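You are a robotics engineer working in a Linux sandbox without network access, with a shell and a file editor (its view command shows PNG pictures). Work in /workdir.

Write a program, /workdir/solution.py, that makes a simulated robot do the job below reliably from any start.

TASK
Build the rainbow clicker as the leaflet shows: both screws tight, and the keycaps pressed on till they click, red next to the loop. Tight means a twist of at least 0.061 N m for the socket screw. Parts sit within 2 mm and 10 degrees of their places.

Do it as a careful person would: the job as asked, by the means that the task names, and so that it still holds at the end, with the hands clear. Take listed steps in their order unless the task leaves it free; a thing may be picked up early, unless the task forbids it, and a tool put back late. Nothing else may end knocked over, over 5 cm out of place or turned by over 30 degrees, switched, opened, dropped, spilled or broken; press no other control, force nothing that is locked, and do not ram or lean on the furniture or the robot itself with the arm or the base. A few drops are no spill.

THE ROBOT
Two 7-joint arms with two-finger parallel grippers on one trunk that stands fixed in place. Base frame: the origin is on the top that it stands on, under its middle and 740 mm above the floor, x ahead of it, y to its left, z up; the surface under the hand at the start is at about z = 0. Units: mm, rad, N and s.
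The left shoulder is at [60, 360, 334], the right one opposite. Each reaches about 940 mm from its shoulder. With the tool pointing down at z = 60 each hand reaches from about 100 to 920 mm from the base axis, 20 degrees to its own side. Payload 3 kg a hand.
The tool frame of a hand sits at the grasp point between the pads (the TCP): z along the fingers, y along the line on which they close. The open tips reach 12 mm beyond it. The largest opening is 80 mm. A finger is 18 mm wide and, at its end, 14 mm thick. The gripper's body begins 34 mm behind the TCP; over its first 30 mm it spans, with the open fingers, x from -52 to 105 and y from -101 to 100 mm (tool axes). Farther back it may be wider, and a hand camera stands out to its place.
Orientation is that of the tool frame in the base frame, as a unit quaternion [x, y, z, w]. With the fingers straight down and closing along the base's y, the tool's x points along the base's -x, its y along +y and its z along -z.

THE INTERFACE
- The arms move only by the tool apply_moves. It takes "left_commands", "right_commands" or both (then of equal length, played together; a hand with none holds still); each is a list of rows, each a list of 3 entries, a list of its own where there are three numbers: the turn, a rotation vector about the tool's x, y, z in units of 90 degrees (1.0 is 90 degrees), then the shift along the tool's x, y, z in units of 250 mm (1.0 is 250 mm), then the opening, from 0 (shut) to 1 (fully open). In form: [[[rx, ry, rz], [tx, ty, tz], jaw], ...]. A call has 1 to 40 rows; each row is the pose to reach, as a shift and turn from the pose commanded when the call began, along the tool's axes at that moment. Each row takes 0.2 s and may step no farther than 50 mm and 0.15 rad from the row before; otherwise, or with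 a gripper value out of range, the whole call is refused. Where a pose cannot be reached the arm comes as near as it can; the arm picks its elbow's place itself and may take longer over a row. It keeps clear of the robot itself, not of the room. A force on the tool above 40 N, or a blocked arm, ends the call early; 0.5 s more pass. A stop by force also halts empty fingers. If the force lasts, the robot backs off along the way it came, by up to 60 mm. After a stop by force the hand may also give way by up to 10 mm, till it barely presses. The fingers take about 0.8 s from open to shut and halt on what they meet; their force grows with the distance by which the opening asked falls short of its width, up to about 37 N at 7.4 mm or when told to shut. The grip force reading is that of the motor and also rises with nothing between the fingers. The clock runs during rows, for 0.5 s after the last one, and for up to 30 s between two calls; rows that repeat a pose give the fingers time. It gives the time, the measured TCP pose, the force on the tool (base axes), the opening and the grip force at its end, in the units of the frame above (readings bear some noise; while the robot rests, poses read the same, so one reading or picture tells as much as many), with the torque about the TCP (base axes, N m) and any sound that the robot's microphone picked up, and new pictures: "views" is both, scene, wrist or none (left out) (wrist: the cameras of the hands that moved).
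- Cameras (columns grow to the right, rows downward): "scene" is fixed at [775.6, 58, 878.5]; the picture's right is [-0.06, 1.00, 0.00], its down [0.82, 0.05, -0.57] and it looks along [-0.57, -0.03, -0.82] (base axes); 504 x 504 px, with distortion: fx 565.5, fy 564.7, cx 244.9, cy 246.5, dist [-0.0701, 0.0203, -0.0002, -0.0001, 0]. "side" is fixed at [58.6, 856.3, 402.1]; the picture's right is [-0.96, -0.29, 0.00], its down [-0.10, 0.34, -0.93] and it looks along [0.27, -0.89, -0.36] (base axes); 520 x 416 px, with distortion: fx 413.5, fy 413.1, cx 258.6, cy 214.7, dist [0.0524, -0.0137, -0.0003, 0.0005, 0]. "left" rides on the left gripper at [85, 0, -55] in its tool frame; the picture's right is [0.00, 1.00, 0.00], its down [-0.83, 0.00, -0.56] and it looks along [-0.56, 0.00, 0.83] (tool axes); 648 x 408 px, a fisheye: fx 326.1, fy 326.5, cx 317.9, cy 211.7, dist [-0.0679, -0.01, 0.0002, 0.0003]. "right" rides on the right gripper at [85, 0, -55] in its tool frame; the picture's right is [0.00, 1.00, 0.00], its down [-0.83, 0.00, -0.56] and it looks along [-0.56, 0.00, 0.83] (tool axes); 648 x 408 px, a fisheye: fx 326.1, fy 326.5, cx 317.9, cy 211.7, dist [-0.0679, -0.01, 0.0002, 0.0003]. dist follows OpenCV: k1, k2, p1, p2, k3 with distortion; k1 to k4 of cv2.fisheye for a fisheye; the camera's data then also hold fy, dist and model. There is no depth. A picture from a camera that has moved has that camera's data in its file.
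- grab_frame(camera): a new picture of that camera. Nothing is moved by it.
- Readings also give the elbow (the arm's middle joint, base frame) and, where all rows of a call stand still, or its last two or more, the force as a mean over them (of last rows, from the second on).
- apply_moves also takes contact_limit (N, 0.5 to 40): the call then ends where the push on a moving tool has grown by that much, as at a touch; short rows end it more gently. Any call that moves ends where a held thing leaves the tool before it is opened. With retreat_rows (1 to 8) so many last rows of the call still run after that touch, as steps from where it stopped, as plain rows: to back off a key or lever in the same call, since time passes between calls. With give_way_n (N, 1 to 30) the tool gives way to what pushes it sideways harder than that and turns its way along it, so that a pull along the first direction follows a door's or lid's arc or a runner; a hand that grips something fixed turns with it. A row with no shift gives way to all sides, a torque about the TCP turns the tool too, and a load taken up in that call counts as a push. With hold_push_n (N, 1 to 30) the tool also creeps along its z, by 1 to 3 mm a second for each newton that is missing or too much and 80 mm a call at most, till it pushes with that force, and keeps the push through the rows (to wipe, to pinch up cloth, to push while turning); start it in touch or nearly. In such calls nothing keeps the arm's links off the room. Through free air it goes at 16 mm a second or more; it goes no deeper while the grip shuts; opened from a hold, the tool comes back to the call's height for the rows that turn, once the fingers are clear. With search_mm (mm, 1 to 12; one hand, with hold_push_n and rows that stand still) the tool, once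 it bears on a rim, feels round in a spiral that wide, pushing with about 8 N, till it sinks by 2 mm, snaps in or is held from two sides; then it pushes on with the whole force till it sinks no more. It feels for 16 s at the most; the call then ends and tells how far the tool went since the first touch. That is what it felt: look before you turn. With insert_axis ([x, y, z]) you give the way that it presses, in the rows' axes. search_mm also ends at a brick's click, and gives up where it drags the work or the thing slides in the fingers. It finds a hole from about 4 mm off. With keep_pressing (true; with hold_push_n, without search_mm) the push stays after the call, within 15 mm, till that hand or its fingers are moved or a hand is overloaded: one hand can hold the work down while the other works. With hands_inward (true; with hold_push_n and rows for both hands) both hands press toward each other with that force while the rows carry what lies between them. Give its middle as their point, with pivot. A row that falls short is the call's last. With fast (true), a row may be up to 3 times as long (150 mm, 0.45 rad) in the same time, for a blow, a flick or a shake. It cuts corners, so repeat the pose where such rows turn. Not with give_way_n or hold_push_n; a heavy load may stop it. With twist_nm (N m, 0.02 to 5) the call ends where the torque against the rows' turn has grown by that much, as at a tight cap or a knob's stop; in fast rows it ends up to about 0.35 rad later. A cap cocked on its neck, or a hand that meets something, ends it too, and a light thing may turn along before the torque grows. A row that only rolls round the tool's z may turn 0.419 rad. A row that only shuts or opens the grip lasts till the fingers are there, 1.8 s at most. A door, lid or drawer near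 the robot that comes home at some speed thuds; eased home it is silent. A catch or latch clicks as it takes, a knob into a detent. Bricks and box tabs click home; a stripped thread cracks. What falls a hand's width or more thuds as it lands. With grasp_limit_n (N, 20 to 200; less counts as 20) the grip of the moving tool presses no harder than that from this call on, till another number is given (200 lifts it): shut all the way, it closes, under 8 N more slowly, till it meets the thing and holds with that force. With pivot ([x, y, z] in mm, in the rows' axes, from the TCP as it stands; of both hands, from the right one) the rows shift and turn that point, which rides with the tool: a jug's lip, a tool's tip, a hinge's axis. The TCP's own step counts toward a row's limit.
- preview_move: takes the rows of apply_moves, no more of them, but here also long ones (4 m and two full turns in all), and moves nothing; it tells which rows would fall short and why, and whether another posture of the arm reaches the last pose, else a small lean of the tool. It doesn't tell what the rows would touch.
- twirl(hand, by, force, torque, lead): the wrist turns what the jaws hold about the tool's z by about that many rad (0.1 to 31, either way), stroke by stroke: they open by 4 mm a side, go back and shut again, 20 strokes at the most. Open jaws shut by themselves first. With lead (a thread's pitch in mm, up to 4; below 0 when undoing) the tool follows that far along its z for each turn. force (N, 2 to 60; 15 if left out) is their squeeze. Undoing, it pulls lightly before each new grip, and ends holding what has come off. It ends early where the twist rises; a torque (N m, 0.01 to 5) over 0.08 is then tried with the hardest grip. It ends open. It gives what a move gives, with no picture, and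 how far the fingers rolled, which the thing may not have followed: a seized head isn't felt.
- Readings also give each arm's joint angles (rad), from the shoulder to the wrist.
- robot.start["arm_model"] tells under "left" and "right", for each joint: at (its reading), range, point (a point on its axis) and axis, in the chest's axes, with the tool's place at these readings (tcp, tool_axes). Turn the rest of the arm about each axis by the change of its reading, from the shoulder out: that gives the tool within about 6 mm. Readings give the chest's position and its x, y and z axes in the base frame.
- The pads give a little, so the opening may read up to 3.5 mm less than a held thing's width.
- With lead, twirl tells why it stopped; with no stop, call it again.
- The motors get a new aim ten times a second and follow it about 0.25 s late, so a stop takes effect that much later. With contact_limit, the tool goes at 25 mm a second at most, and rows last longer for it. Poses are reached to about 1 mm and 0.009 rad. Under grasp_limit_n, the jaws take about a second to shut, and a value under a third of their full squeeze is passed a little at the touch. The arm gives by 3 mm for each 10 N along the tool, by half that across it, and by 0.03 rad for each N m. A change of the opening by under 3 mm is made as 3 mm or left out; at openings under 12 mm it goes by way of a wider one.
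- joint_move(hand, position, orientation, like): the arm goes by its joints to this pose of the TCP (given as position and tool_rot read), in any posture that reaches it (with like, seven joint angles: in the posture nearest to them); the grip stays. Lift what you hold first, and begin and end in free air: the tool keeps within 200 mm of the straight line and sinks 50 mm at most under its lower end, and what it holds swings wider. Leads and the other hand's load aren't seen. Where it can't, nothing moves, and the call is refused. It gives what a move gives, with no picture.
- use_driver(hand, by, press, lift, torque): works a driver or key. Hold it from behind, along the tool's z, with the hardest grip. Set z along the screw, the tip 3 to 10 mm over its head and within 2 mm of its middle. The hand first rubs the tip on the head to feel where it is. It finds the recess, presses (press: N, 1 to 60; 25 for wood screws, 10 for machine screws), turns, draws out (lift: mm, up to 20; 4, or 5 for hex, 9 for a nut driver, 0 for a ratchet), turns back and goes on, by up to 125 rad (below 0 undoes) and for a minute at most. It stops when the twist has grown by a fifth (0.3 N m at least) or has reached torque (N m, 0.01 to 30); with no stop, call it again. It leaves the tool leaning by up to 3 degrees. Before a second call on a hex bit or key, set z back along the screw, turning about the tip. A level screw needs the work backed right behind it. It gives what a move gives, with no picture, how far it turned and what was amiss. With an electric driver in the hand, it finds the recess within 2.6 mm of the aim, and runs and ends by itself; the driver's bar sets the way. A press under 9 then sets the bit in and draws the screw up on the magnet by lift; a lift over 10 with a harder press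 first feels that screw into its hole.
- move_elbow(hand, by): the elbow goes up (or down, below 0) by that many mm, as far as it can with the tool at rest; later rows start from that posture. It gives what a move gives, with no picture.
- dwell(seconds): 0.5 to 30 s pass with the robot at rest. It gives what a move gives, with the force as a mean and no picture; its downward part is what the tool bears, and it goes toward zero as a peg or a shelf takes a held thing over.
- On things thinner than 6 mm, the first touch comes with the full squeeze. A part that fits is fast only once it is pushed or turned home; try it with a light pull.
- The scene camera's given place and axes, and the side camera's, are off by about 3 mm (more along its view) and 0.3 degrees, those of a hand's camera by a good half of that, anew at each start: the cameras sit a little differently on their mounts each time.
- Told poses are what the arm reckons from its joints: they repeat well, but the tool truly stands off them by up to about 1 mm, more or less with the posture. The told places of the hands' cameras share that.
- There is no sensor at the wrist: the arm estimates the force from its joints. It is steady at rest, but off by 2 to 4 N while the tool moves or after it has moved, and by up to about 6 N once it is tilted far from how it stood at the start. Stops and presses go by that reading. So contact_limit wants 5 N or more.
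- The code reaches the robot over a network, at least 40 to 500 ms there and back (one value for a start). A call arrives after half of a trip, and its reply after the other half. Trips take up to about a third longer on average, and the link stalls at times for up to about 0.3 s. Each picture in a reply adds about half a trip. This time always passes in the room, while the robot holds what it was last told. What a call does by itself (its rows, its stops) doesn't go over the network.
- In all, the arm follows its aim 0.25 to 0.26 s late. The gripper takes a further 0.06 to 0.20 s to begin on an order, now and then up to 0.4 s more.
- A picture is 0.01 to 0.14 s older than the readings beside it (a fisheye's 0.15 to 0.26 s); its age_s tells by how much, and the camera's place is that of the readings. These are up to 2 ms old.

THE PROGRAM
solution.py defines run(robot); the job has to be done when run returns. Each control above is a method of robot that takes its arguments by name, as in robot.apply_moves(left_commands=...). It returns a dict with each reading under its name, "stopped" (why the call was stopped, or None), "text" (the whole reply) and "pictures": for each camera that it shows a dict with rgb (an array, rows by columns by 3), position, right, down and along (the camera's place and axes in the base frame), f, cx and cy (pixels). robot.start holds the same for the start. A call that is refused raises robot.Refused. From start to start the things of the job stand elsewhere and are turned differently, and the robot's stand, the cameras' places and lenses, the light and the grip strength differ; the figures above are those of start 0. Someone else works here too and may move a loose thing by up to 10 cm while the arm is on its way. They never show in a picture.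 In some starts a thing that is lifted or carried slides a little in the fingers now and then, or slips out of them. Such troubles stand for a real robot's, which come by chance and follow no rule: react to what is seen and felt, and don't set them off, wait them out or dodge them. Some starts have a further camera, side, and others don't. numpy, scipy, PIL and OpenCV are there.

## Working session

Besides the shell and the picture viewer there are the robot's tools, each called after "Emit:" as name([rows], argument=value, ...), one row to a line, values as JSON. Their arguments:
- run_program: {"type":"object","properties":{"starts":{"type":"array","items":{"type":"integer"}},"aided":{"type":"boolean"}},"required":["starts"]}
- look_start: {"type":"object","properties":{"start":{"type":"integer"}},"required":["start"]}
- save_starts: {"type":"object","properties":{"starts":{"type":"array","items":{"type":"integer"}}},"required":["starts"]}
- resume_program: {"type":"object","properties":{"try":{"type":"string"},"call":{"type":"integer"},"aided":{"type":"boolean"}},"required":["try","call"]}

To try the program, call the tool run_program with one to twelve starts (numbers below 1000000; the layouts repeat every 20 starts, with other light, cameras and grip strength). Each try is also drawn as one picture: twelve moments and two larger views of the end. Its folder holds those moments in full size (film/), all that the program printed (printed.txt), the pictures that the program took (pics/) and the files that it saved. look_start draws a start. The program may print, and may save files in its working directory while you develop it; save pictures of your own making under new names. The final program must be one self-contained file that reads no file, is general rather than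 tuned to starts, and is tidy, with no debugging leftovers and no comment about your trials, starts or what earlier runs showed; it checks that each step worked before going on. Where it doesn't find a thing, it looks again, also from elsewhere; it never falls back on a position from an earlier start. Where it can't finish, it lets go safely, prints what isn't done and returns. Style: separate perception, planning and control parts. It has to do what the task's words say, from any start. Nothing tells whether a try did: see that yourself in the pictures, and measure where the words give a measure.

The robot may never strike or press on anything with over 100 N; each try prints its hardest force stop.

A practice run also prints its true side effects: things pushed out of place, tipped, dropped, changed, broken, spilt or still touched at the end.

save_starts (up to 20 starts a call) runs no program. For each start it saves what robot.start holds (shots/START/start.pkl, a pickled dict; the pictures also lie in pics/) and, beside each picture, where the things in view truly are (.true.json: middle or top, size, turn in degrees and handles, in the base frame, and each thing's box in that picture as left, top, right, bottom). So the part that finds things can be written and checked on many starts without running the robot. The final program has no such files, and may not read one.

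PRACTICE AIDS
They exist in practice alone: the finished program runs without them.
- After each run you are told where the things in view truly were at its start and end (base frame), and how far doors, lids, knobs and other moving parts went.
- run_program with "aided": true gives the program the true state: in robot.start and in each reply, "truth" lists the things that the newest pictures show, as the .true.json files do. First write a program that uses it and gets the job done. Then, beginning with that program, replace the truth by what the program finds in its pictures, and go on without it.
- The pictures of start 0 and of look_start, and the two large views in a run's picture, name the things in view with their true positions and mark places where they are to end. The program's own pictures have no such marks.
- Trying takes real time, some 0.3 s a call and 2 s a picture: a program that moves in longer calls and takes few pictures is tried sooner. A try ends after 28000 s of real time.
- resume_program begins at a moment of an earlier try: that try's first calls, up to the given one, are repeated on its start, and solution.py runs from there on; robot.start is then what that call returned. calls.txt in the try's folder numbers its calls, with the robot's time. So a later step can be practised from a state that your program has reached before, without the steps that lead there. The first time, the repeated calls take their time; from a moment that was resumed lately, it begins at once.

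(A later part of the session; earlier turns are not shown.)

```bash
cd /workdir && cat src/3_parts.py && cat src/0_geometry.py
```

```text
# ======================================================================================
# Perception: the loose parts
# ======================================================================================

@dataclass(eq=False)
class Kind:
    """What all parts of one sort share."""
    name: str
    shape: Shape
    cues: list  # what it is spotted by: a paint, the heights where that may lie, its size and its weight
    convincing: float  # the agreement with pictures from which it counts as found
    middle: np.ndarray
    waist: np.ndarray  # where it is gripped to be laid down elsewhere
    holds: list  # the poses in the hand in which it can be built in or used, the best first
    width: float  # across those holds
    faces: int  # how often it looks the same round its axis; 0 if it is round
    rests: tuple  # the tilts at which it lies on a level top: the one to take it from, then each a regrasp farther
    brinks: tuple  # the tilts beyond which it falls toward the next of those
    leans: tuple = ()  # groups of tilts at which it may lean on something

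    @cached_property
    def corners(self):
        return np.vstack([corners for _, corners in self.shape.solids])

    def boxes(self, pose, margin=0.0):
        return [Box(pose, corners.min(0), corners.max(0), margin) for _, corners in self.shape.solids]

    def posed(self, place, axes):
        return Pose(place - axes @ self.middle, axes)

    def standing(self, pose, floor):
        """The pose moved up or down till the part touches a floor."""
        return pose.shifted(UP * (floor - pose(self.corners)[:, 2].min()))


def hanging(depth, tilts=(0,)):
    """The poses, in a hand at some tilts, of an upright part whose origin is that far below the grasp point."""
    return [Pose(UP * depth, tool_axes(0, tilt * DEG)).inverse for tilt in tilts]


SWITCH_BODY = [("black", square(11.6, 0), square(14, 1.2), square(14, 5))]
SWITCH_TOP = [("black", square(15.8, 5), square(15.8, 5.8)),
              ("grey", square(13.9, 5.8), square(13.9, 10.5), square(12, 11.6))]
SWITCH_STEM = [("stem", square(6.5, 11.6), square(6.5, 15.4)), ("stem", ring(2, 15.4, 8), ring(2, 18.6, 8))]
SWITCH = Kind(
    "switch", Shape(SWITCH_BODY + SWITCH_TOP + SWITCH_STEM, pitch=1.2),
    [("stem", (4, 9, 14), 7, 0.7), ("black", (4, 10), 15, 0.7)],
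    convincing=0.3, middle=UP * 9.3, waist=UP * 8, holds=hanging(19.4) + hanging(20.6, (12, -12)),
    width=13.9, faces=4, rests=(0, 100, 123), brinks=(38, 114), leans=((18, 36), (56, 114), (145, 165)))
SCREW = Kind(
    "screw", Shape([("steel", ring(2.3, 0), ring(2.3, 12)), ("steel", ring(4.05, 12), ring(4.05, 16.8))], pitch=1.0),
    [("steel", (4,), 12, 1)], convincing=0.25, middle=UP * 10, waist=UP * 14.4,
    holds=[Pose([4.0, 0, 10.1]) @ hold for hold in hanging(14.4, [50])], width=8.1, faces=0,
    rests=(80, 180), brinks=(150,), leans=((0, 20, 35, 50), (65, 80, 95), (110, 125, 140)))
SCREW_HEAD = Shape(SCREW.shape.solids[1:], [ring(2.2, 16.8, 6)], pitch=1.0)
CAPS = [Kind(
    f"{colour} keycap",
    Shape([(colour, square(21, 0, 2.8), square(21.8, 1, 2.8), square(21.1, 11.5, 2.8), square(19, 13, 2.3))],
          [square(20.2, 12.4, 2.5)]),
    [(colour, (8,), 22, 1)], convincing=0.45, middle=UP * 6.5, waist=UP * 7,
    holds=hanging(15) + hanging(16, (12, -12)), width=21.8, faces=4,
    rests=(0, 92, 180), brinks=(55, 104), leans=((15, 28), (42, 60), (120, 140, 160))) for colour in CAP_COLOURS]
TOP_PLATE = Kind(
    "top plate", PLATE, [("teal", (6, 15), 38, 1)], convincing=0.3, middle=UP * -3, waist=UP * -3, holds=hanging(6.5),
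    width=38, faces=2, rests=(0,), brinks=())
DRIVER = Kind(
    "screwdriver",
    Shape([("plain", ring(1.9, 0), ring(2.2, 43.7)), ("plain", ring(8.2, 104.6), ring(8.2, 105.3)),
           ("handle", hexagon(8.3, 43.7), hexagon(13.6, 53.7), hexagon(13.6, 99.3), hexagon(10.1, 104.6))]),
    [("handle", (12,), 24, 1)], convincing=0.3, middle=UP * 75, waist=UP * 85, holds=hanging(85, (0, -20, -38)),
    width=24, faces=6, rests=(0, 90), brinks=(-5,), leans=((60, 75), (105, 120)))
# How many small parts of each kind lie about, the easiest to tell first.
STOCK = {**dict.fromkeys(CAPS, 1), SWITCH: len(POCKETS), SCREW: len(SCREW_HOLES)}


@dataclass(eq=False)
class Part:
    """A part on the table, in a hand or built in."""
    kind: Kind
    pose: Pose
    backing: float = 0.0  # how many views show something like it there
    measured: bool = False
    flat: bool = False
    held: Pose = None  # its pose in the hand
    seat: Pose = None  # its pose in the case
    clicked: bool = False
    chances: int = 0  # how often it may still be tried in the hold that it is in

    @property
    def place(self):
        return self.pose(self.kind.middle)

    @property
    def ready(self):
        """Whether it lies so that it can be taken in the hold in which it is built in."""
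        return self.kind is TOP_PLATE or (self.flat and abs(self.pose.tilt - self.kind.rests[0] * DEG) < 0.1)


def standing_out(kind, seat, surface):
    """The solids of a part in a seat, as far as they stand above a surface."""
    return [(paint, np.maximum(seat(corners), [-np.inf, -np.inf, surface]))
            for paint, corners in kind.shape.solids if seat(corners)[:, 2].max() > surface + 0.5]


def clicker_shape(parts, surface):
    """What shows of the case and of those parts that are built in, in the case's frame."""
    solids = [solid for part in parts if part.seat for solid in standing_out(part.kind, part.seat, surface)]
    return plate_shape(surface, solids) if surface else case_shape(solids)


def apart(case, other):
    """How far the screw holes lie apart in two poses of the case."""
    ends = lattice(SCREW_HOLES, [0], [0])
    return norm((case(ends) - other(ends))[:, :2], axis=1).mean()


def fit_case(views, shape, expected, span=12):
    """The pose of the case, or None. It counts as moved only where that fits clearly better."""
    fits = [align(views, shape, sweep(views, shape, expected, reach), LEVEL, (2, 2, 1.5)) for reach in (1.5, span)]
    case = max(fits, key=lambda fit: agreement(views, shape, fit)[0] - 0.05 * (apart(fit, expected) > 3))
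    return case if edge_share(views, shape, case) > 0.35 else None


def head_contrast(view, case, pose):
    """How much less of the top plate shows where a screw's head in this pose would hide it than round about."""
    patch = lattice(np.arange(78, 103, 0.5), np.arange(-18, 18.1, 0.5), [PLATE_SEAT])
    patch = patch[norm(patch - [SCREW_HOLES[1], 0, PLATE_SEAT], axis=1) > 3.1]
    points = case(patch * [np.sign(case.inverse(pose.p)[0]), 1, 1])
    points = points[view.sees(points)]
    depth = depth_inside(SCREW_HEAD.hulls(view, pose)[0][2], view.project(points)) / view.scale(points)
    teal = view.read(view.paint("teal"), points)
    behind, beside = teal[depth > 0.5], teal[(depth < -1) & (depth > -5)]
    return (beside.mean() - behind.mean()) * ramp(len(behind), 10, 50) if min(len(behind), len(beside)) else 0.0


def screw_lean(views, case, seat):
    """The level way from a seat's axis to the head of the screw in it, however far that is in; None if it is empty."""
    across = np.arange(-6, 6.1, 0.5)
    pose, = search(views, SCREW_HEAD, [case @ seat], lattice(across, across, np.arange(-4.5, 1.1)))
    pose = align(views, SCREW_HEAD, pose, (3, 3, 0.5, 1e-4, 1e-4, 1e-4), (2, 1.5))
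    if max(head_contrast(view, case, pose) for view in views) < 0.5:
        return None
    return (pose.p - case(seat.p)) * [1, 1, 0]


TABLE = ((-50, 640), (-570, 570))


def spots(views, paint, ground, heights, size, blinds):
    """How surely the views show a patch of a paint, of about that size, over each point of a 2 mm grid."""
    total = weight = 0.0
    for view in views:
        sure = view.glitter() if paint == "steel" else view.tint(paint)
        shown = np.float32(cv2.erode(view.uncovered(blinds), np.ones((7, 7) if paint == "steel" else (3, 3))))
        pixels = np.float32([view.project(ground + UP * height) for height in heights])
        nearness = np.float32(view.scale(ground) ** 0.5)
        total += nearness * view.sample(np.float32(sure) * shown, pixels)
        weight += nearness * view.sample(shown, pixels)
    sure = np.max([cv2.GaussianBlur(layer, (0, 0), size / 8) for layer in total / (weight + 0.05 * len(views))], 0)
    return sure - cv2.morphologyEx(sure, cv2.MORPH_OPEN, np.ones((size // 2 + 9,) * 2))


def sightings(views, kind, world, around=(0, 0), span=1000, tight=False, before=()):
    """Places on the table, up to a span from a point, that show something like the part, with how surely they do.

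    Given the same views from before, only what is new in them counts.
    """
    def evidence(pictures):
        return sum(share * spots(pictures, paint, ground, heights, size, world.blinds(kind, paint, tight))
                   for paint, heights, size, share in kind.cues)

    xs, ys = (np.arange(max(low, at - span), min(high, at + span), 2.0) for at, (low, high) in zip(around, TABLE))
    ground = lattice(xs, ys, [0]).reshape(len(xs), len(ys), 3)
    ground[..., 2] = world.floor(ground)
    sure = 1.5 * (evidence(views) - cv2.dilate(evidence(before), np.ones((5, 5)))) if before else evidence(views)
    if any(paint not in PAINTS for paint, *_ in kind.cues):
        sure[np.any([box.distance(ground) < 15 for box in world.base_plates], 0)] *= 0.7
    peaks = (sure >= cv2.dilate(sure, np.ones((15, 15)))) & (sure > 0.2)
    return sorted(zip(ground[peaks] + UP * np.mean(kind.cues[0][1]), sure[peaks]), key=lambda entry: -entry[1])


def attitudes(kind, tilts, spun):
    """Axes for a part at some tilts (degrees), toward all headings and, if spun, all round its own axis."""
    period = 360 / kind.faces if kind.faces else 1
    for tilt in tilts:
        if tilt % 180 == 0:
            angles = lattice([0], [tilt], np.arange(0, period, 11.25))
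        elif spun and kind.faces:
            angles = lattice(np.arange(0, 360, 30), [tilt], np.arange(0, period, 22.5))
        else:
            angles = lattice(np.arange(0, 360, 15), [tilt], [0])
        yield from (leaning(*triple) for triple in angles * DEG)


def refit(views, kind, pose):
    """The pose of a part that should be about where it is expected, and how well the views bear it out."""
    if kind is TOP_PLATE:
        pose = align(views, PLATE, sweep(views, PLATE, pose), LEVEL)
        return pose, edge_share(views, PLATE, pose) - 0.2
    if kind is DRIVER and pose.tilt < 0.2:
        upright = Pose(pose(UP * 18), leaning(pose.yaw))
        leans = lattice(*[np.linspace(-0.06, 0.06, 7)] * 2, [-0.3, 0, 0.3])
        pose, = search(views, kind.shape, [upright @ Pose(R=turn(lean)) @ Pose(-UP * 18) for lean in leans], NO_SHIFT)
    pose = align(views, kind.shape, pose, LEVEL)
    return pose, agreement(views, kind.shape, pose)[0]


def along_sight(point, eye, height):
    """A point moved along the line of sight till it is at a height."""
    return point + (point - eye) * (height - point[2]) / (point[2] - eye[2])


def swung(held, tip):
    """The screwdriver's pose in the hand with its tip somewhere else and its axis still between the pads."""
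    pivot = held(UP * held.inverse.p[2])
    return Pose(tip, turn(swing(held.R[:, 2], unit(pivot - tip))) @ held.R)


def fit_driver(view, expected):
    """The pose of the held screwdriver. One camera can hardly tell how far off it is, so its height stays as it was."""
    def best_near(starts):
        fits = [align([view], DRIVER.shape, start @ Pose(R=leaning(spin)), (8, 1, 8, 0.01, 0.1, 0.01),
                      (12, 10, 8, 6, 4, 3, 2, 2), view.tool.levelled().R) for start in starts for spin in (0, 30 * DEG)]
        return max(fits, key=lambda fit: score(fit) - min(0.1, 0.02 * norm(fit.p - expected.p)))

    def score(fit):
        return agreement([view], DRIVER.shape, fit)[0]

    pose = best_near([expected])
    if score(pose) < DRIVER.convincing + 0.1:
        slips = lattice([-7, 0, 7], [0], np.arange(-12, 25, 6), [0], np.arange(-0.9, 0.91, 0.1), [0])
        slid = [view.tool.nudged(slip) @ view.tool.inverse @ expected for slip in slips]
        pose = best_near([expected, *search([view], DRIVER.shape, slid, NO_SHIFT, keep=3)])
    if score(pose) < DRIVER.convincing:
        return None
    if norm(pose.p - expected.p) < 5 and norm(expected.twist_to(pose)[3:]) < 3.5 * DEG:
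        return expected
    if abs(pose.p[2] - expected.p[2]) > 8 or norm(pose.p - expected.p) > 20:
        return pose
    tip = along_sight(pose.p, view.camera.p, expected.p[2])
    return view.tool @ swung(view.tool.inverse @ expected, view.tool.inverse(tip))


def fit_tip(view, pose):
    """The screwdriver's tip, found where its key stands out against the top plate: across it, then along it."""
    red, green, _ = cv2.split(view.smooth)
    along, across, _ = view.tool.levelled().R.T
    steps = np.arange(-14, 14.01, 0.1)
    scans = view.read(view.smooth, pose(lattice([0], [0], np.arange(0, 18.0)))[:, None] + np.outer(steps, across))
    edges = np.sqrt(norm(np.gradient(scans, axis=1), axis=2)).mean(0)
    pairs = np.max([np.roll(edges, half) * np.roll(edges, -half) for half in range(18, 24)], 0)
    pose = pose.shifted(across * steps[(pairs * (np.abs(steps) < 3.5)).argmax()])
    scan = view.read(green - red, pose.p + np.outer([-0.6, 0, 0.6], across)[:, None] + np.outer(steps, along)).mean(0)
    rises = scan[10:] - np.maximum.accumulate(scan)[:-10]
    return pose.p + along * (steps[rises.argmax() + 5] - 1.7)


def fit_hold(view, kind, held):
    """The pose of a part that was taken in a known hold, or None if it has left that hold."""
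    expected = view.tool @ held
    draw = partial(align, [view], kind.shape, axes=view.tool.levelled().R)
    if kind is DRIVER:
        return fit_driver(view, expected)
    if kind is TOP_PLATE:
        pose = draw(sweep([view], PLATE, expected), (3, 1, 1, 0.02, 0.1, 0.02), (6, 4, 3, 2, 2, 1.5))
    else:
        pose = draw(expected, (1, 0.2, 1, 1e-3, 1e-3, 1e-3) if kind is SCREW else (3, 1, 0.01, 1e-4, 1e-4, 1e-4))
        if norm(pose.p - expected.p) > 2:
            return None
    glossy = kind in CAPS  # seen from so low, its top mirrors the room
    return pose if agreement([view], kind.shape, pose)[0] > (-0.05 if glossy else kind.convincing / 2) else None


def fit_plate(views, table):
    """The pose of the top plate wherever it has come to lie, and how well the views bear it out."""
    poses = filter(None, [spot_plate(views, table + height) for height in (6, 14, 18, 23, 30)])
    poses = [align(views, PLATE, sweep(views, PLATE, pose), FREE, (8, 6, 4, 3, 2, 2)) for pose in poses]
    return max([refit(views, TOP_PLATE, pose) for pose in poses], key=lambda fit: fit[1], default=(None, 0))


def right_way_up(views, kind, pose):
    """A keycap's pose or, where the dark socket of its underside shows on the other face, that turned over."""
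    doubt = 0.0
    for view, (height, outward) in itertools.product(views, ((0, -1), (2 * kind.middle[2], 1))):
        facing = outward * unit(pose.inverse(view.camera.p) - UP * height)[2]
        if facing > 0.25 and view.sees(pose(UP * height)) and agreement([view], kind.shape, pose)[0] > 0.2:
            middle, face = (view.read(view.smooth, pose(ring(radius, height))).max(1) for radius in (1, 5.5))
            doubt += facing * outward * (1 if middle.min() < 0.8 * np.median(face) else -1)
    return kind.posed(pose(kind.middle), pose.R @ turn([np.pi, 0, 0])) if doubt > 0 else pose


def fit_part(views, kind, place, world):
    """The pose of a part near a place, how well the views bear it out, and whether it lies flat."""
    if kind is TOP_PLATE:
        return *fit_plate(views, world.table), True
    shape, across = kind.shape, np.arange(-7.5, 7.6, kind.shape.pitch)
    fits = []
    for tilt, floor in lattice(kind.rests, np.unique(world.floor(place + ring(10, 0)))):
        poses = [kind.standing(kind.posed(place, axes), floor) for axes in attitudes(kind, [tilt], False)]
        for pose in search(views, shape, poses, lattice(across, across, [0]), keep=3):
            pose = align(views, shape, pose, LEVEL)
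            flat = world.bears(kind, pose, floor)
            doubt = 0.1 * (not flat) + 0.04 * (tilt != kind.rests[0])
            fits.append((pose, agreement(views, shape, pose)[0] - doubt, flat))
    if world.uneven(place) or max(fit[1] for fit in fits) < kind.convincing + 0.15:
        for tilts in kind.leans:
            poses = [kind.posed(place, axes) for axes in attitudes(kind, tilts, True)]
            poses = search(views, shape, poses, lattice(across, across, across[::2]), keep=8)
            for pose in search(views, shape, poses, lattice(*[np.arange(-1, 1.1, 0.5)] * 3), keep=2):
                pose = align(views, shape, pose)
                doubt = 0.06 if world.props(kind, pose) else 0.2
                fits.append((pose, agreement(views, shape, pose)[0] - doubt, False))
    pose, score, flat = max(fits, key=lambda fit: fit[1])
    return right_way_up(views, kind, pose) if kind in CAPS else pose, score, flat


"""Builds the rainbow clicker: six switches, the top plate, two screws and six keycaps.

The file has five parts: geometry, perception, planning, control and the job itself.
Lengths are in mm and angles in rad. A part's own frame has its z along its axis, pointing up when
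the part is built in. The kit's frame lies on the mat under the middle of the case, with x along
the case and y toward the top plate's rest.
"""
import heapq
import itertools
from contextlib import suppress
from dataclasses import dataclass, replace
from functools import cached_property, lru_cache, partial

import cv2
import numpy as np
from scipy.spatial.transform import Rotation

# ======================================================================================
# Geometry
# ======================================================================================

DEG = np.pi / 180
UP = np.array([0.0, 0.0, 1.0])
HANDS = ("left", "right")
FINGERTIP = 11.8
CAMERA_PLACE = np.array([85.0, 0.0, -55.0])
norm = np.linalg.norm


def unit(vector):
    return vector / (norm(vector, axis=-1, keepdims=True) + 1e-12)


def cross(a, b):
    return a[..., [1, 2, 0]] * b[..., [2, 0, 1]] - a[..., [2, 0, 1]] * b[..., [1, 2, 0]]


def wrap(angle, period=2 * np.pi):
    return (angle + period / 2) % period - period / 2


def ramp(value, zero, one):
    return np.clip((value - zero) / (one - zero), 0, 1)


def lattice(*axes):
    """All combinations of the given coordinates, one point to a row."""
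    return np.stack(np.meshgrid(*axes, indexing="ij"), -1).reshape(-1, len(axes)).astype(float)


def strides(start, end, longest):
    """Evenly spaced values after a start, up to an end."""
    return np.linspace(start, end, int(abs(end - start) / longest) + 2)[1:]


def turn(vector):
    """The rotation matrix of a rotation vector."""
    return cv2.Rodrigues(np.array(vector, float))[0]


def turn_vector(matrix):
    return Rotation.from_matrix(matrix).as_rotvec()


def swing(start, end):
    """The rotation vector of the least turn that takes one direction to another."""
    axis = cross(start, end)
    return unit(axis) * np.arctan2(norm(axis), start @ end)


def leaning(heading, tilt=0.0, spin=0.0):
    """Axes whose z leans from the vertical toward a heading."""
    return turn(UP * heading) @ turn([0, tilt, 0]) @ turn(UP * spin)


def tool_axes(yaw, tilt=0.0):
    """Axes of a hand pointing down. At yaw 0 its camera is on the robot's side; tilt raises it."""
    return turn(UP * yaw) @ np.diag([-1.0, 1.0, -1.0]) @ turn([0, tilt, 0])


class Pose:
    """A place p and axes R. Calling it takes points from its own frame to the outer one."""

    def __init__(self, p=(0, 0, 0), R=np.eye(3)):
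        self.p, self.R = np.array(p, float), R

    def __call__(self, points):
        return np.asarray(points, float) @ self.R.T + self.p

    def __matmul__(self, other):
        return Pose(self(other.p), self.R @ other.R)

    @property
    def inverse(self):
        return Pose(-self.p @ self.R, self.R.T)

    @property
    def tilt(self):
        return np.arccos(np.clip(self.R[2, 2], -1, 1))

    @property
    def yaw(self):
        return np.arctan2(self.R[1, 0], self.R[0, 0])

    def shifted(self, shift):
        return Pose(self.p + shift, self.R)

    def nudged(self, twist):
        """The pose after a shift and a turn (six numbers) along and about its own axes."""
        return self @ Pose(twist[:3], turn(twist[3:]))

    def twist_to(self, other):
        step = self.inverse @ other
        return np.r_[step.p, turn_vector(step.R)]

    def levelled(self):
        return Pose(self.p, leaning(self.yaw))


class Box:
    """A box between two corners in a frame, with room of `margin` kept all round it."""

    def __init__(self, frame, low, high, margin=0.0):
        self.pose = frame @ Pose(np.add(low, high) / 2)
        self.half = np.abs(np.subtract(high, low)) / 2
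        self.margin = margin

    def moved(self, frame):
        return Box(frame @ self.pose, -self.half, self.half, self.margin)

    def points(self, count=2, margin=0.0):
        return self.pose(lattice(*[np.linspace(-1, 1, count)] * 3) * (self.half + margin))

    def distance(self, points):
        outside = np.maximum(np.abs(self.pose.inverse(points)) - self.half, 0)
        return norm(outside, axis=-1) - self.margin

    def hides(self, eye, points):
        """Whether the box lies on the lines of sight from the eye to the points."""
        start = self.pose.inverse(eye)
        way = self.pose.inverse(points) - start + 1e-9
        half = self.half + self.margin
        near, far = (-half - start) / way, (half - start) / way
        enter, leave = np.minimum(near, far).max(-1), np.maximum(near, far).min(-1)
        return (enter < leave) & (enter < 1) & (leave > 0)


def finger_boxes(tool, opening):
    boxes = []
    for side in (-1, 1):
        inner = side * opening / 2
        boxes += [Box(tool, (-9, inner, -8), (9, inner + side * 14, FINGERTIP)),
                  Box(tool, (-10, inner + side * 5, -19), (10, inner + side * 21, -2)),
                  Box(tool, (-10.5, inner + side * 5, -33), (10.5, inner + side * 27, -13))]
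    return boxes


def palm_box(tool):
    return Box(tool, (-19, -101, -62), (19, 101, -32), 1)
```

```bash
cd /workdir && cat src/5_handling.py
```

```text
# ======================================================================================
# Planning: looks, grasps and where to put things
# ======================================================================================

RELEASE_TILTS = np.array([0, 15, -15, 30, -29, 44]) * DEG
GRASP_TILTS = np.r_[RELEASE_TILTS, np.array([48, 52, 57, 60]) * DEG]
MAT_GYRATION, MOST_DRIFT = 170.0, 42.0


def stroke_angle(sixths):
    """The turn that takes a screw on by so many sixths of a turn, with the play of the key in its socket."""
    return (60 * sixths + 9) * DEG


def spins(kind):
    """The turns about its own axis under which a part stays the same."""
    return [Pose(R=leaning(angle)) for angle in np.linspace(0, 2 * np.pi, kind.faces or 18, endpoint=False)]


def closing_lines(part, wanted=None):
    """Directions along which the fingers can close on a part, each with a cost and the point to close on."""
    kind, pose, axis = part.kind, part.pose, part.pose.R[:, 2]
    if kind.faces or (wanted is None and abs(axis[2]) > 0.9):
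        across = [(pose @ spin).R[:, 1] for spin in spins(kind)]
    else:
        across = np.outer((1, -1), unit(cross(axis, UP if wanted is None else cross(axis, wanted))))
    return [(0, line, pose(kind.waist)) for line in across] + [(30, sign * axis, part.place) for sign in (1, -1)]


def squeezed(kind, held):
    """A part's pose in the hand once the fingers have centred it and turned it square to them."""
    sideways = np.array([0.0, 1.0, 0.0])
    _, line, point = max(closing_lines(Part(kind, held), sideways), key=lambda entry: entry[1] @ sideways)
    return Pose(point * [1, 0, 1], turn(swing(line, sideways))) @ held.shifted(-point)


def landing(kind, tilt):
    """The cost of letting go of a part at a tilt, with the work that then remains, and the tilt it will rest at."""
    rest = kind.rests[np.searchsorted(kind.brinks, tilt / DEG)]
    fall, regrasps = abs(tilt / DEG - rest), sum(ramp(tilt / DEG, brink - 11, brink + 3) for brink in kind.brinks)
    return (1 if kind.faces else 0.4) * (fall + 2 * max(fall - 25, 0) + 120 * regrasps), rest


def release_costs(kind, axis):
    """For each tilt of the hand, the cost of letting go of a part whose axis lies so in it."""
    return np.array([landing(kind, np.arccos(np.clip(axis @ (np.sin(tilt), 0, -np.cos(tilt)), -1, 1)))[0]
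                     for tilt in RELEASE_TILTS])


def stances(part, skews=(0,)):
    """Tool poses that have a part between the pads, each with the cost of taking it so and laying it down."""
    for cost, line, point in closing_lines(part):
        slope, yaw = np.arcsin(np.clip(line[2], -1, 1)), np.arctan2(-line[0], line[1])
        rolls = np.unique(np.round(np.clip(slope, -0.4, 0.4) * np.array([0, 0.5, 1]), 1))
        for skew, roll, tilt in lattice(skews, rolls, GRASP_TILTS):
            askew = np.hypot(skew, slope - roll)
            if askew < 0.85:
                axes = turn(UP * (yaw + skew)) @ turn([roll, 0, 0]) @ tool_axes(0, tilt)
                on_pad = np.array([-11.5 * tilt, 0, FINGERTIP]) - 10 * np.array([-np.sin(tilt), 0, np.cos(tilt)])
                tool = Pose(point - axes @ on_pad, axes)
                gripped = squeezed(part.kind, tool.inverse @ part.pose).R[:, 2]
                yield (cost + 60 * askew + 100 * max(0, askew - 0.5) + 6 * abs(tilt) + 150 * max(0, tilt - 45 * DEG)
                       + release_costs(part.kind, gripped).min()), tool


class Handling:
    """Works out the options for seeing, taking and putting down parts."""

    def __init__(self, planner):
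        self.planner, self.world = planner, planner.world
        self.failures, self.handicaps = [], dict.fromkeys(HANDS, 0)

    def doubt(self, tool):
        """The extra cost of a tool pose that has been tried before and did not finish its step."""
        return 30 * sum(norm(tool.p - tried.p) < 10 and (tool.R * tried.R).sum() > 2.85 for tried in self.failures)

    def looks(self, point, earlier=(), but=(), tilts=(15, 30, 45, 0, 60, -15)):
        """Options for seeing a point from close by, and from another side than the earlier views."""
        obstacles = self.world.obstacles(but)
        floors = [box.moved(Pose(UP * LITTER)) for box in self.world.floors]
        room, body = Boxes(floors + self.world.obstacles()), hand_body(80)
        obstacles = [box for box in obstacles if box.distance(point) > 3]
        found = []
        for yaw, tilt, far, aside in lattice(np.arange(0, 360, 30), tilts, [1, 1.4, 2], [0, -45, 45]):
            axes = tool_axes(yaw * DEG, tilt * DEG)
            sight = axes @ np.array([-65, aside, 110]) * far
            pose = Pose(point - sight - axes @ CAMERA_PLACE, axes)
            apart = min([norm(swing(unit(sight), unit(point - view.camera.p))) for view in earlier], default=1)
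            slant = norm(swing(unit(sight), -UP))
            cost = 40 * (far - 1) + 90 * ramp(apart, 0.85, 0.2) + 50 * ramp(slant, 0.6, 1.2) + 5 * slant
            if pose.p[0] > -40 and base_gap(pose, 80) > 4 and room.gap(body, pose, 12) >= 12:
                found.append((cost + 60 * ramp(pose.p[0], 60, -30) + self.doubt(pose), pose))
        eyes = np.reshape([pose(CAMERA_PLACE) for _, pose in found], (-1, 3))
        return [Option(cost + 100 * blind, hand, [pose], 80.0) for hand in HANDS
                for (cost, pose), blind in zip(found, self.world.hidden(point, eyes, obstacles))]

    def overviews(self, hand, yaw, tilt):
        """Options for seeing the case and the top plate together."""
        loads = [(part.kind, part.held) for part in self.world.parts if part.held]
        room, body = self.planner.room(hand, litter=LITTER * len(loads)), hand_body(80, *sum(loads, ()))
        for aside, far, along in lattice([0, -0.3, 0.3], [180, 220, 270], [0, -60, 60]):
            axes = tool_axes(yaw + aside, tilt)
            pose = Pose(self.world.kit([along, 45, 16]) - axes @ (CAMERA_PLACE + far * unit([-1.0, 0, 2])), axes)
            if room.gap(body, pose) > 15:
                yield Option(30 * abs(aside) + 0.2 * far + 0.1 * abs(along), hand, [pose], 80.0)

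    def touches(self, point, hands, opening):
        """Options for setting the fingertips down on a point of the clicker."""
        for hand, quarter in itertools.product(hands, range(4)):
            tool = Pose(point + UP * FINGERTIP, tool_axes(self.world.case.yaw + quarter * np.pi / 2))
            yield Option(10 * (quarter % 2), hand, [tool.shifted(UP * 25), tool], opening)

    @staticmethod
    def hover(part, grasp, opening):
        """The pose from which a hand comes down to a grasp, aslant where an arm's base is in the way; or None."""
        back, top = unit(UP - grasp.R[:, 1] * grasp.R[2, 1]), part.pose(part.kind.corners)[:, 2].max()
        for slant in (0, 15, 30):
            above = grasp.shifted(back * (top + 26 - grasp.p[2]) - slant * grasp.R[:, 2])
            if all(base_gap(pose, opening) > 2 for pose in [grasp, *between(grasp, above, reach=6)]):
                return above
        return None

    def approach(self, part, tool, room, rise=0.0):
        """A way down to a grasp, which may be raised by up to `rise`: cost, poses and opening, or None."""
        across = tool.inverse(part.pose(part.kind.corners))[:, 1]
        span, shut = 2 * np.abs(across).max(), np.ptp(across)
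        back = unit(UP - tool.R[:, 1] * tool.R[2, 1])
        least = 0.7 if rise else -0.5
        for play, cost in ((12, 0), (6, 12)):
            if span + play > 80:
                continue
            bodies = [hand_body(round(opening)) for opening in np.linspace(span + play, shut, 3)]
            risen = 0.0
            while risen <= rise:
                grasp = tool.shifted(back * risen)
                gap = min(room.gap(body, grasp, 4) for body in bodies)
                if gap >= least:
                    above = self.hover(part, grasp, span + play)
                    if above and all(room.gap(bodies[0], pose, 1) > 0.5 for pose in between(grasp, above, reach=6)):
                        return cost + 1.5 * risen + 2 * (4 - gap) + self.doubt(grasp), [above, grasp], span + play
                    break
                risen += np.clip(least + 0.05 - gap, 0.3, 3)
        return None

    def final_grasps(self, part, fees):
        """Options for taking a part in a hold in which it is built in. `fees` has the cost of each hand and hold."""
        room = Boxes(self.world.floors + self.world.obstacles([part]))
        for hold in part.kind.holds:
            tools = [part.pose @ spin @ hold.inverse for spin in spins(part.kind)]
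            if not part.kind.faces:
                tools = [min(tools, key=lambda tool: tool.R[2, 2])]
            for cost, *way in filter(None, (self.approach(part, tool, room) for tool in tools)):
                yield from (Option(cost + fees[hand, hold] - min(fees.values()), hand, *way)
                            for hand in HANDS if (hand, hold) in fees)

    def interim_grasps(self, part):
        """Options for taking a part in order to lay it down where it is easier to get, the likeliest first.

        Where there is little room, the part lies toward the pads' edges, or one finger rakes it in.
        """
        room, size = Boxes(self.world.floors + self.world.obstacles([part])), part.kind.width
        shifts = lattice((5.5 + size / 4) * np.array([0, -0.4, 0.4, -0.7, 0.7, -1, 1]), [0, -14, 14, -24, 24], [0])
        extras = 300 / size * (shifts[:, 0] / shifts[:, 0].max()) ** 2 + 2 * np.abs(shifts[:, 1])
        trials = [(cost + extra, tool.shifted(tool.levelled().R @ shift))
                  for cost, tool in stances(part, np.arange(-45, 46, 15) * DEG) for shift, extra in zip(shifts, extras)]
        for cost, tool in sorted(trials, key=lambda trial: trial[0] + self.doubt(trial[1])):
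            raked = tool(tool.inverse(part.place) * [1, 0, 1])
            level = self.world.floor(raked) == self.world.floor(part.place)
            way = level and base_gap(tool) > 0 and self.approach(part, tool, room, rise=11)
            if not way:
                continue
            extra, poses, opening = way
            overhang = np.abs(poses[1].inverse(part.place) - UP * (FINGERTIP - 9))[[0, 2]].max() - 5.5
            taken = Part(part.kind, None, held=squeezed(part.kind, poses[1].inverse @ part.pose))
            for hand in HANDS:
                if overhang < 0.45 * size and next(self.planner.postures(hand, poses), None) is not None:
                    fee = min(self.least_cost(self.homings(hand, taken, 0)), 250) if part.kind is DRIVER else 0
                    yield Option(100 + cost + extra + 12 * max(0, overhang) + fee, hand, poses, opening)

    def shoves(self, place):
        """Options for pushing the mat by its near edge, so that a place on it comes away from an arm's base.

        A push beside the middle also turns the mat. Neither it nor the holder may drift far.
        """
        kit, room = self.world.kit, Boxes(self.world.floors + self.world.obstacles())
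        levers = np.array([kit.inverse(place)[0], 0, HOLDER_PLACE[0]])
        for along, quarter in itertools.product(range(-180, 181, 20), range(4)):
            gain, *drifts = (MAT_GYRATION ** 2 + along * levers) / (MAT_GYRATION ** 2 + along ** 2)
            way = min(24, (MOST_DRIFT - self.world.drift) / max(drifts))
            start = kit([along, MAT[0][1] - (20, 14)[quarter % 2], FINGERTIP + 2 - MAT_THICKNESS])
            tool = Pose(start, tool_axes(kit.yaw + quarter * np.pi / 2))
            poses = [tool.shifted(UP * 35), tool, tool.shifted((7 + way) * kit.R[:, 1])]
            if gain * way > 6 and all(room.gap(hand_body(1), pose, 2) > 1.5 for pose in between(*poses[:2], reach=10)):
                yield from (Option(self.doubt(tool) - 40 * gain, hand, poses, 1.0) for hand in HANDS)

    def least_cost(self, options):
        """The cost, with that of the arm's posture, of the best option that can be reached."""
        least = np.inf
        for option in sorted(options, key=lambda option: option.cost):
            if option.cost < least - 5:
                strains = map(self.planner.chains[option.hand].strain, self.planner.postures(option.hand, option.poses))
                least = min(least, option.cost + min(strains, default=np.inf))
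        return least

    def fees(self, kind, tasks):
        """What a part's task costs, for each hand and hold that can do it. A slanted hold is less firm."""
        fees = {(hand, hold): self.least_cost(tasks(hand, Part(kind, None, held=hold))) + self.handicaps[hand]
                + 250 * abs(hold.tilt - kind.holds[0].tilt) for hand in HANDS for hold in kind.holds}
        return {way: fee for way, fee in fees.items() if fee < np.inf}

    def clearings(self, part, count=10):
        """Level free places to lay a part down, each with a cost."""
        places = lattice(np.arange(150, 480, 15), np.arange(-360, 361, 15), [0])
        places[:, 2] = self.world.floor(places)
        radius = norm(part.kind.corners - part.kind.middle, axis=1).max()
        room = Boxes(self.world.obstacles([part])).distances(places + 8 * UP).min(1) - radius
        level = np.ptp(self.world.floor(places[:, None] + ring(min(radius, 40) + 16, 0)), axis=1) < 0.1
        costs = norm((places - [350, 0, 0]) * [0.07, 0.02, 0], axis=1) + 0.4 * np.maximum(0, 45 - room)
        costs[~level | (room < 10)] = np.inf
        for _ in range(count):
            best = costs.argmin()
            if costs[best] < np.inf:
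                yield costs[best], places[best]
                costs[norm(places - places[best], axis=1) < 60] = np.inf

    def releases(self, hand, part, opening, fees):
        """Options for laying a held part down so that a hand can then take it in its final hold."""
        kind, room = part.kind, self.planner.room(hand)
        body, empty = hand_body(opening + 10, kind, part.held), hand_body(opening + 10)
        costs = release_costs(kind, part.held.R[:, 2]) + 6 * np.abs(RELEASE_TILTS)
        for (cost, place), yaw in itertools.product(self.clearings(part), np.arange(0, 360, 30) * DEG):
            onward = {}
            for index in np.argsort(costs)[:3]:
                axes = tool_axes(yaw, RELEASE_TILTS[index]) @ part.held.R
                pose = kind.standing(kind.posed(place, axes), place[2] + 0.7)
                tool = pose @ part.held.inverse
                drop = max(0.0, 1.0 - room.gap(empty, tool, 1))
                poses = [tool.shifted(UP * (drop + 30)), tool.shifted(UP * drop)]
                if drop < 10 and min(room.gap(body, step, 1) for step in between(*poses, reach=10)) > 0.3:
                    rest = landing(kind, pose.tilt)[1]
                    if rest not in onward:
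                        onward[rest] = self.regrasp_cost(kind, pose, rest, place[2], fees)
                    yield Option(cost + costs[index] + 2 * drop + onward[rest] + self.doubt(poses[1]), hand, poses)

    def regrasp_cost(self, kind, pose, rest, floor, fees):
        """What the next grasp will cost once a part let go in this pose has come to rest at a tilt."""
        heading = np.arctan2(pose.R[1, 2], pose.R[0, 2])
        axes = leaning(heading, rest * DEG)
        if rest % 180 == 0:
            axes = turn(swing(pose.R[:, 2], axes[:, 2])) @ pose.R
        part = Part(kind, kind.standing(kind.posed(pose(kind.middle), axes), floor))
        if rest == kind.rests[0]:
            return min(self.least_cost(self.final_grasps(part, fees)), 200)
        room, tools = Boxes(self.world.floors + self.world.obstacles()), list(stances(part))
        least = min(cost for cost, _ in tools)
        ways = [(cost - least, self.approach(part, tool, room, rise=9)) for cost, tool in tools if cost < least + 35]
        options = [Option(2 * extra, hand, *way[1:]) for extra, way in ways if way for hand in HANDS]
        return min(self.least_cost(options), 200)

    def placings(self, seat, hover, hand, part):
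        """Options for bringing a held part to a seat in the case from that high above it."""
        loose = [other for kind in [part.kind, *STOCK] for other in self.world.loose(kind)]
        room, body = self.planner.room(hand, [part, *loose]), hand_body(round(part.kind.width + 8))
        for spin in spins(part.kind):
            tool = self.world.case @ seat @ spin @ part.held.inverse
            poses = [tool.shifted(UP * hover), tool]
            gap = min(room.gap(body, pose, 3) for pose in between(*poses, reach=8))
            crosswise = abs(tool.R[:, 1] @ self.world.case.R[:, 0]) * (part.kind.faces == 4)
            if gap > -0.6:
                yield Option(25 * crosswise - 3 * gap + self.doubt(tool), hand, poses)

    def homings(self, hand, part, fuss=100):
        """Options for putting the held plate or screwdriver back. It costs `fuss` more if not turned as it was."""
        home, hover = self.world.kit @ Pose(PLATE_REST), 30
        if part.kind is DRIVER:
            home, hover = self.world.holder, HOLDER_HEIGHT + 26
        for option in self.placings(self.world.case.inverse @ home, hover, hand, part):
            option.cost += fuss * (norm(home.twist_to(option.poses[1] @ part.held)[3:]) > 0.1)
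            yield option

    def strokes(self, socket, hand, driver):
        """Options for turning a screw: down into its socket, then round clockwise as far as the wrist allows."""
        room, body = self.planner.room(hand, self.world.loose(DRIVER)), hand_body(round(DRIVER.width))
        tip = self.world.case(socket)
        for yaw, steps in lattice(np.arange(0, 360, 15) * DEG, [4, 3, 2, 1]):
            angles = np.linspace(0, stroke_angle(steps), int(steps) + 1)
            poses = [Pose(tip, leaning(yaw - angle)) @ driver.held.inverse for angle in angles]
            if all(base_gap(pose) > 2 and room.gap(body, pose) > 15 for pose in self.planner.onward(poses)):
                yield Option(130 / steps + self.doubt(poses[0]), hand, [poses[0].shifted(UP * 26)] + poses)
```

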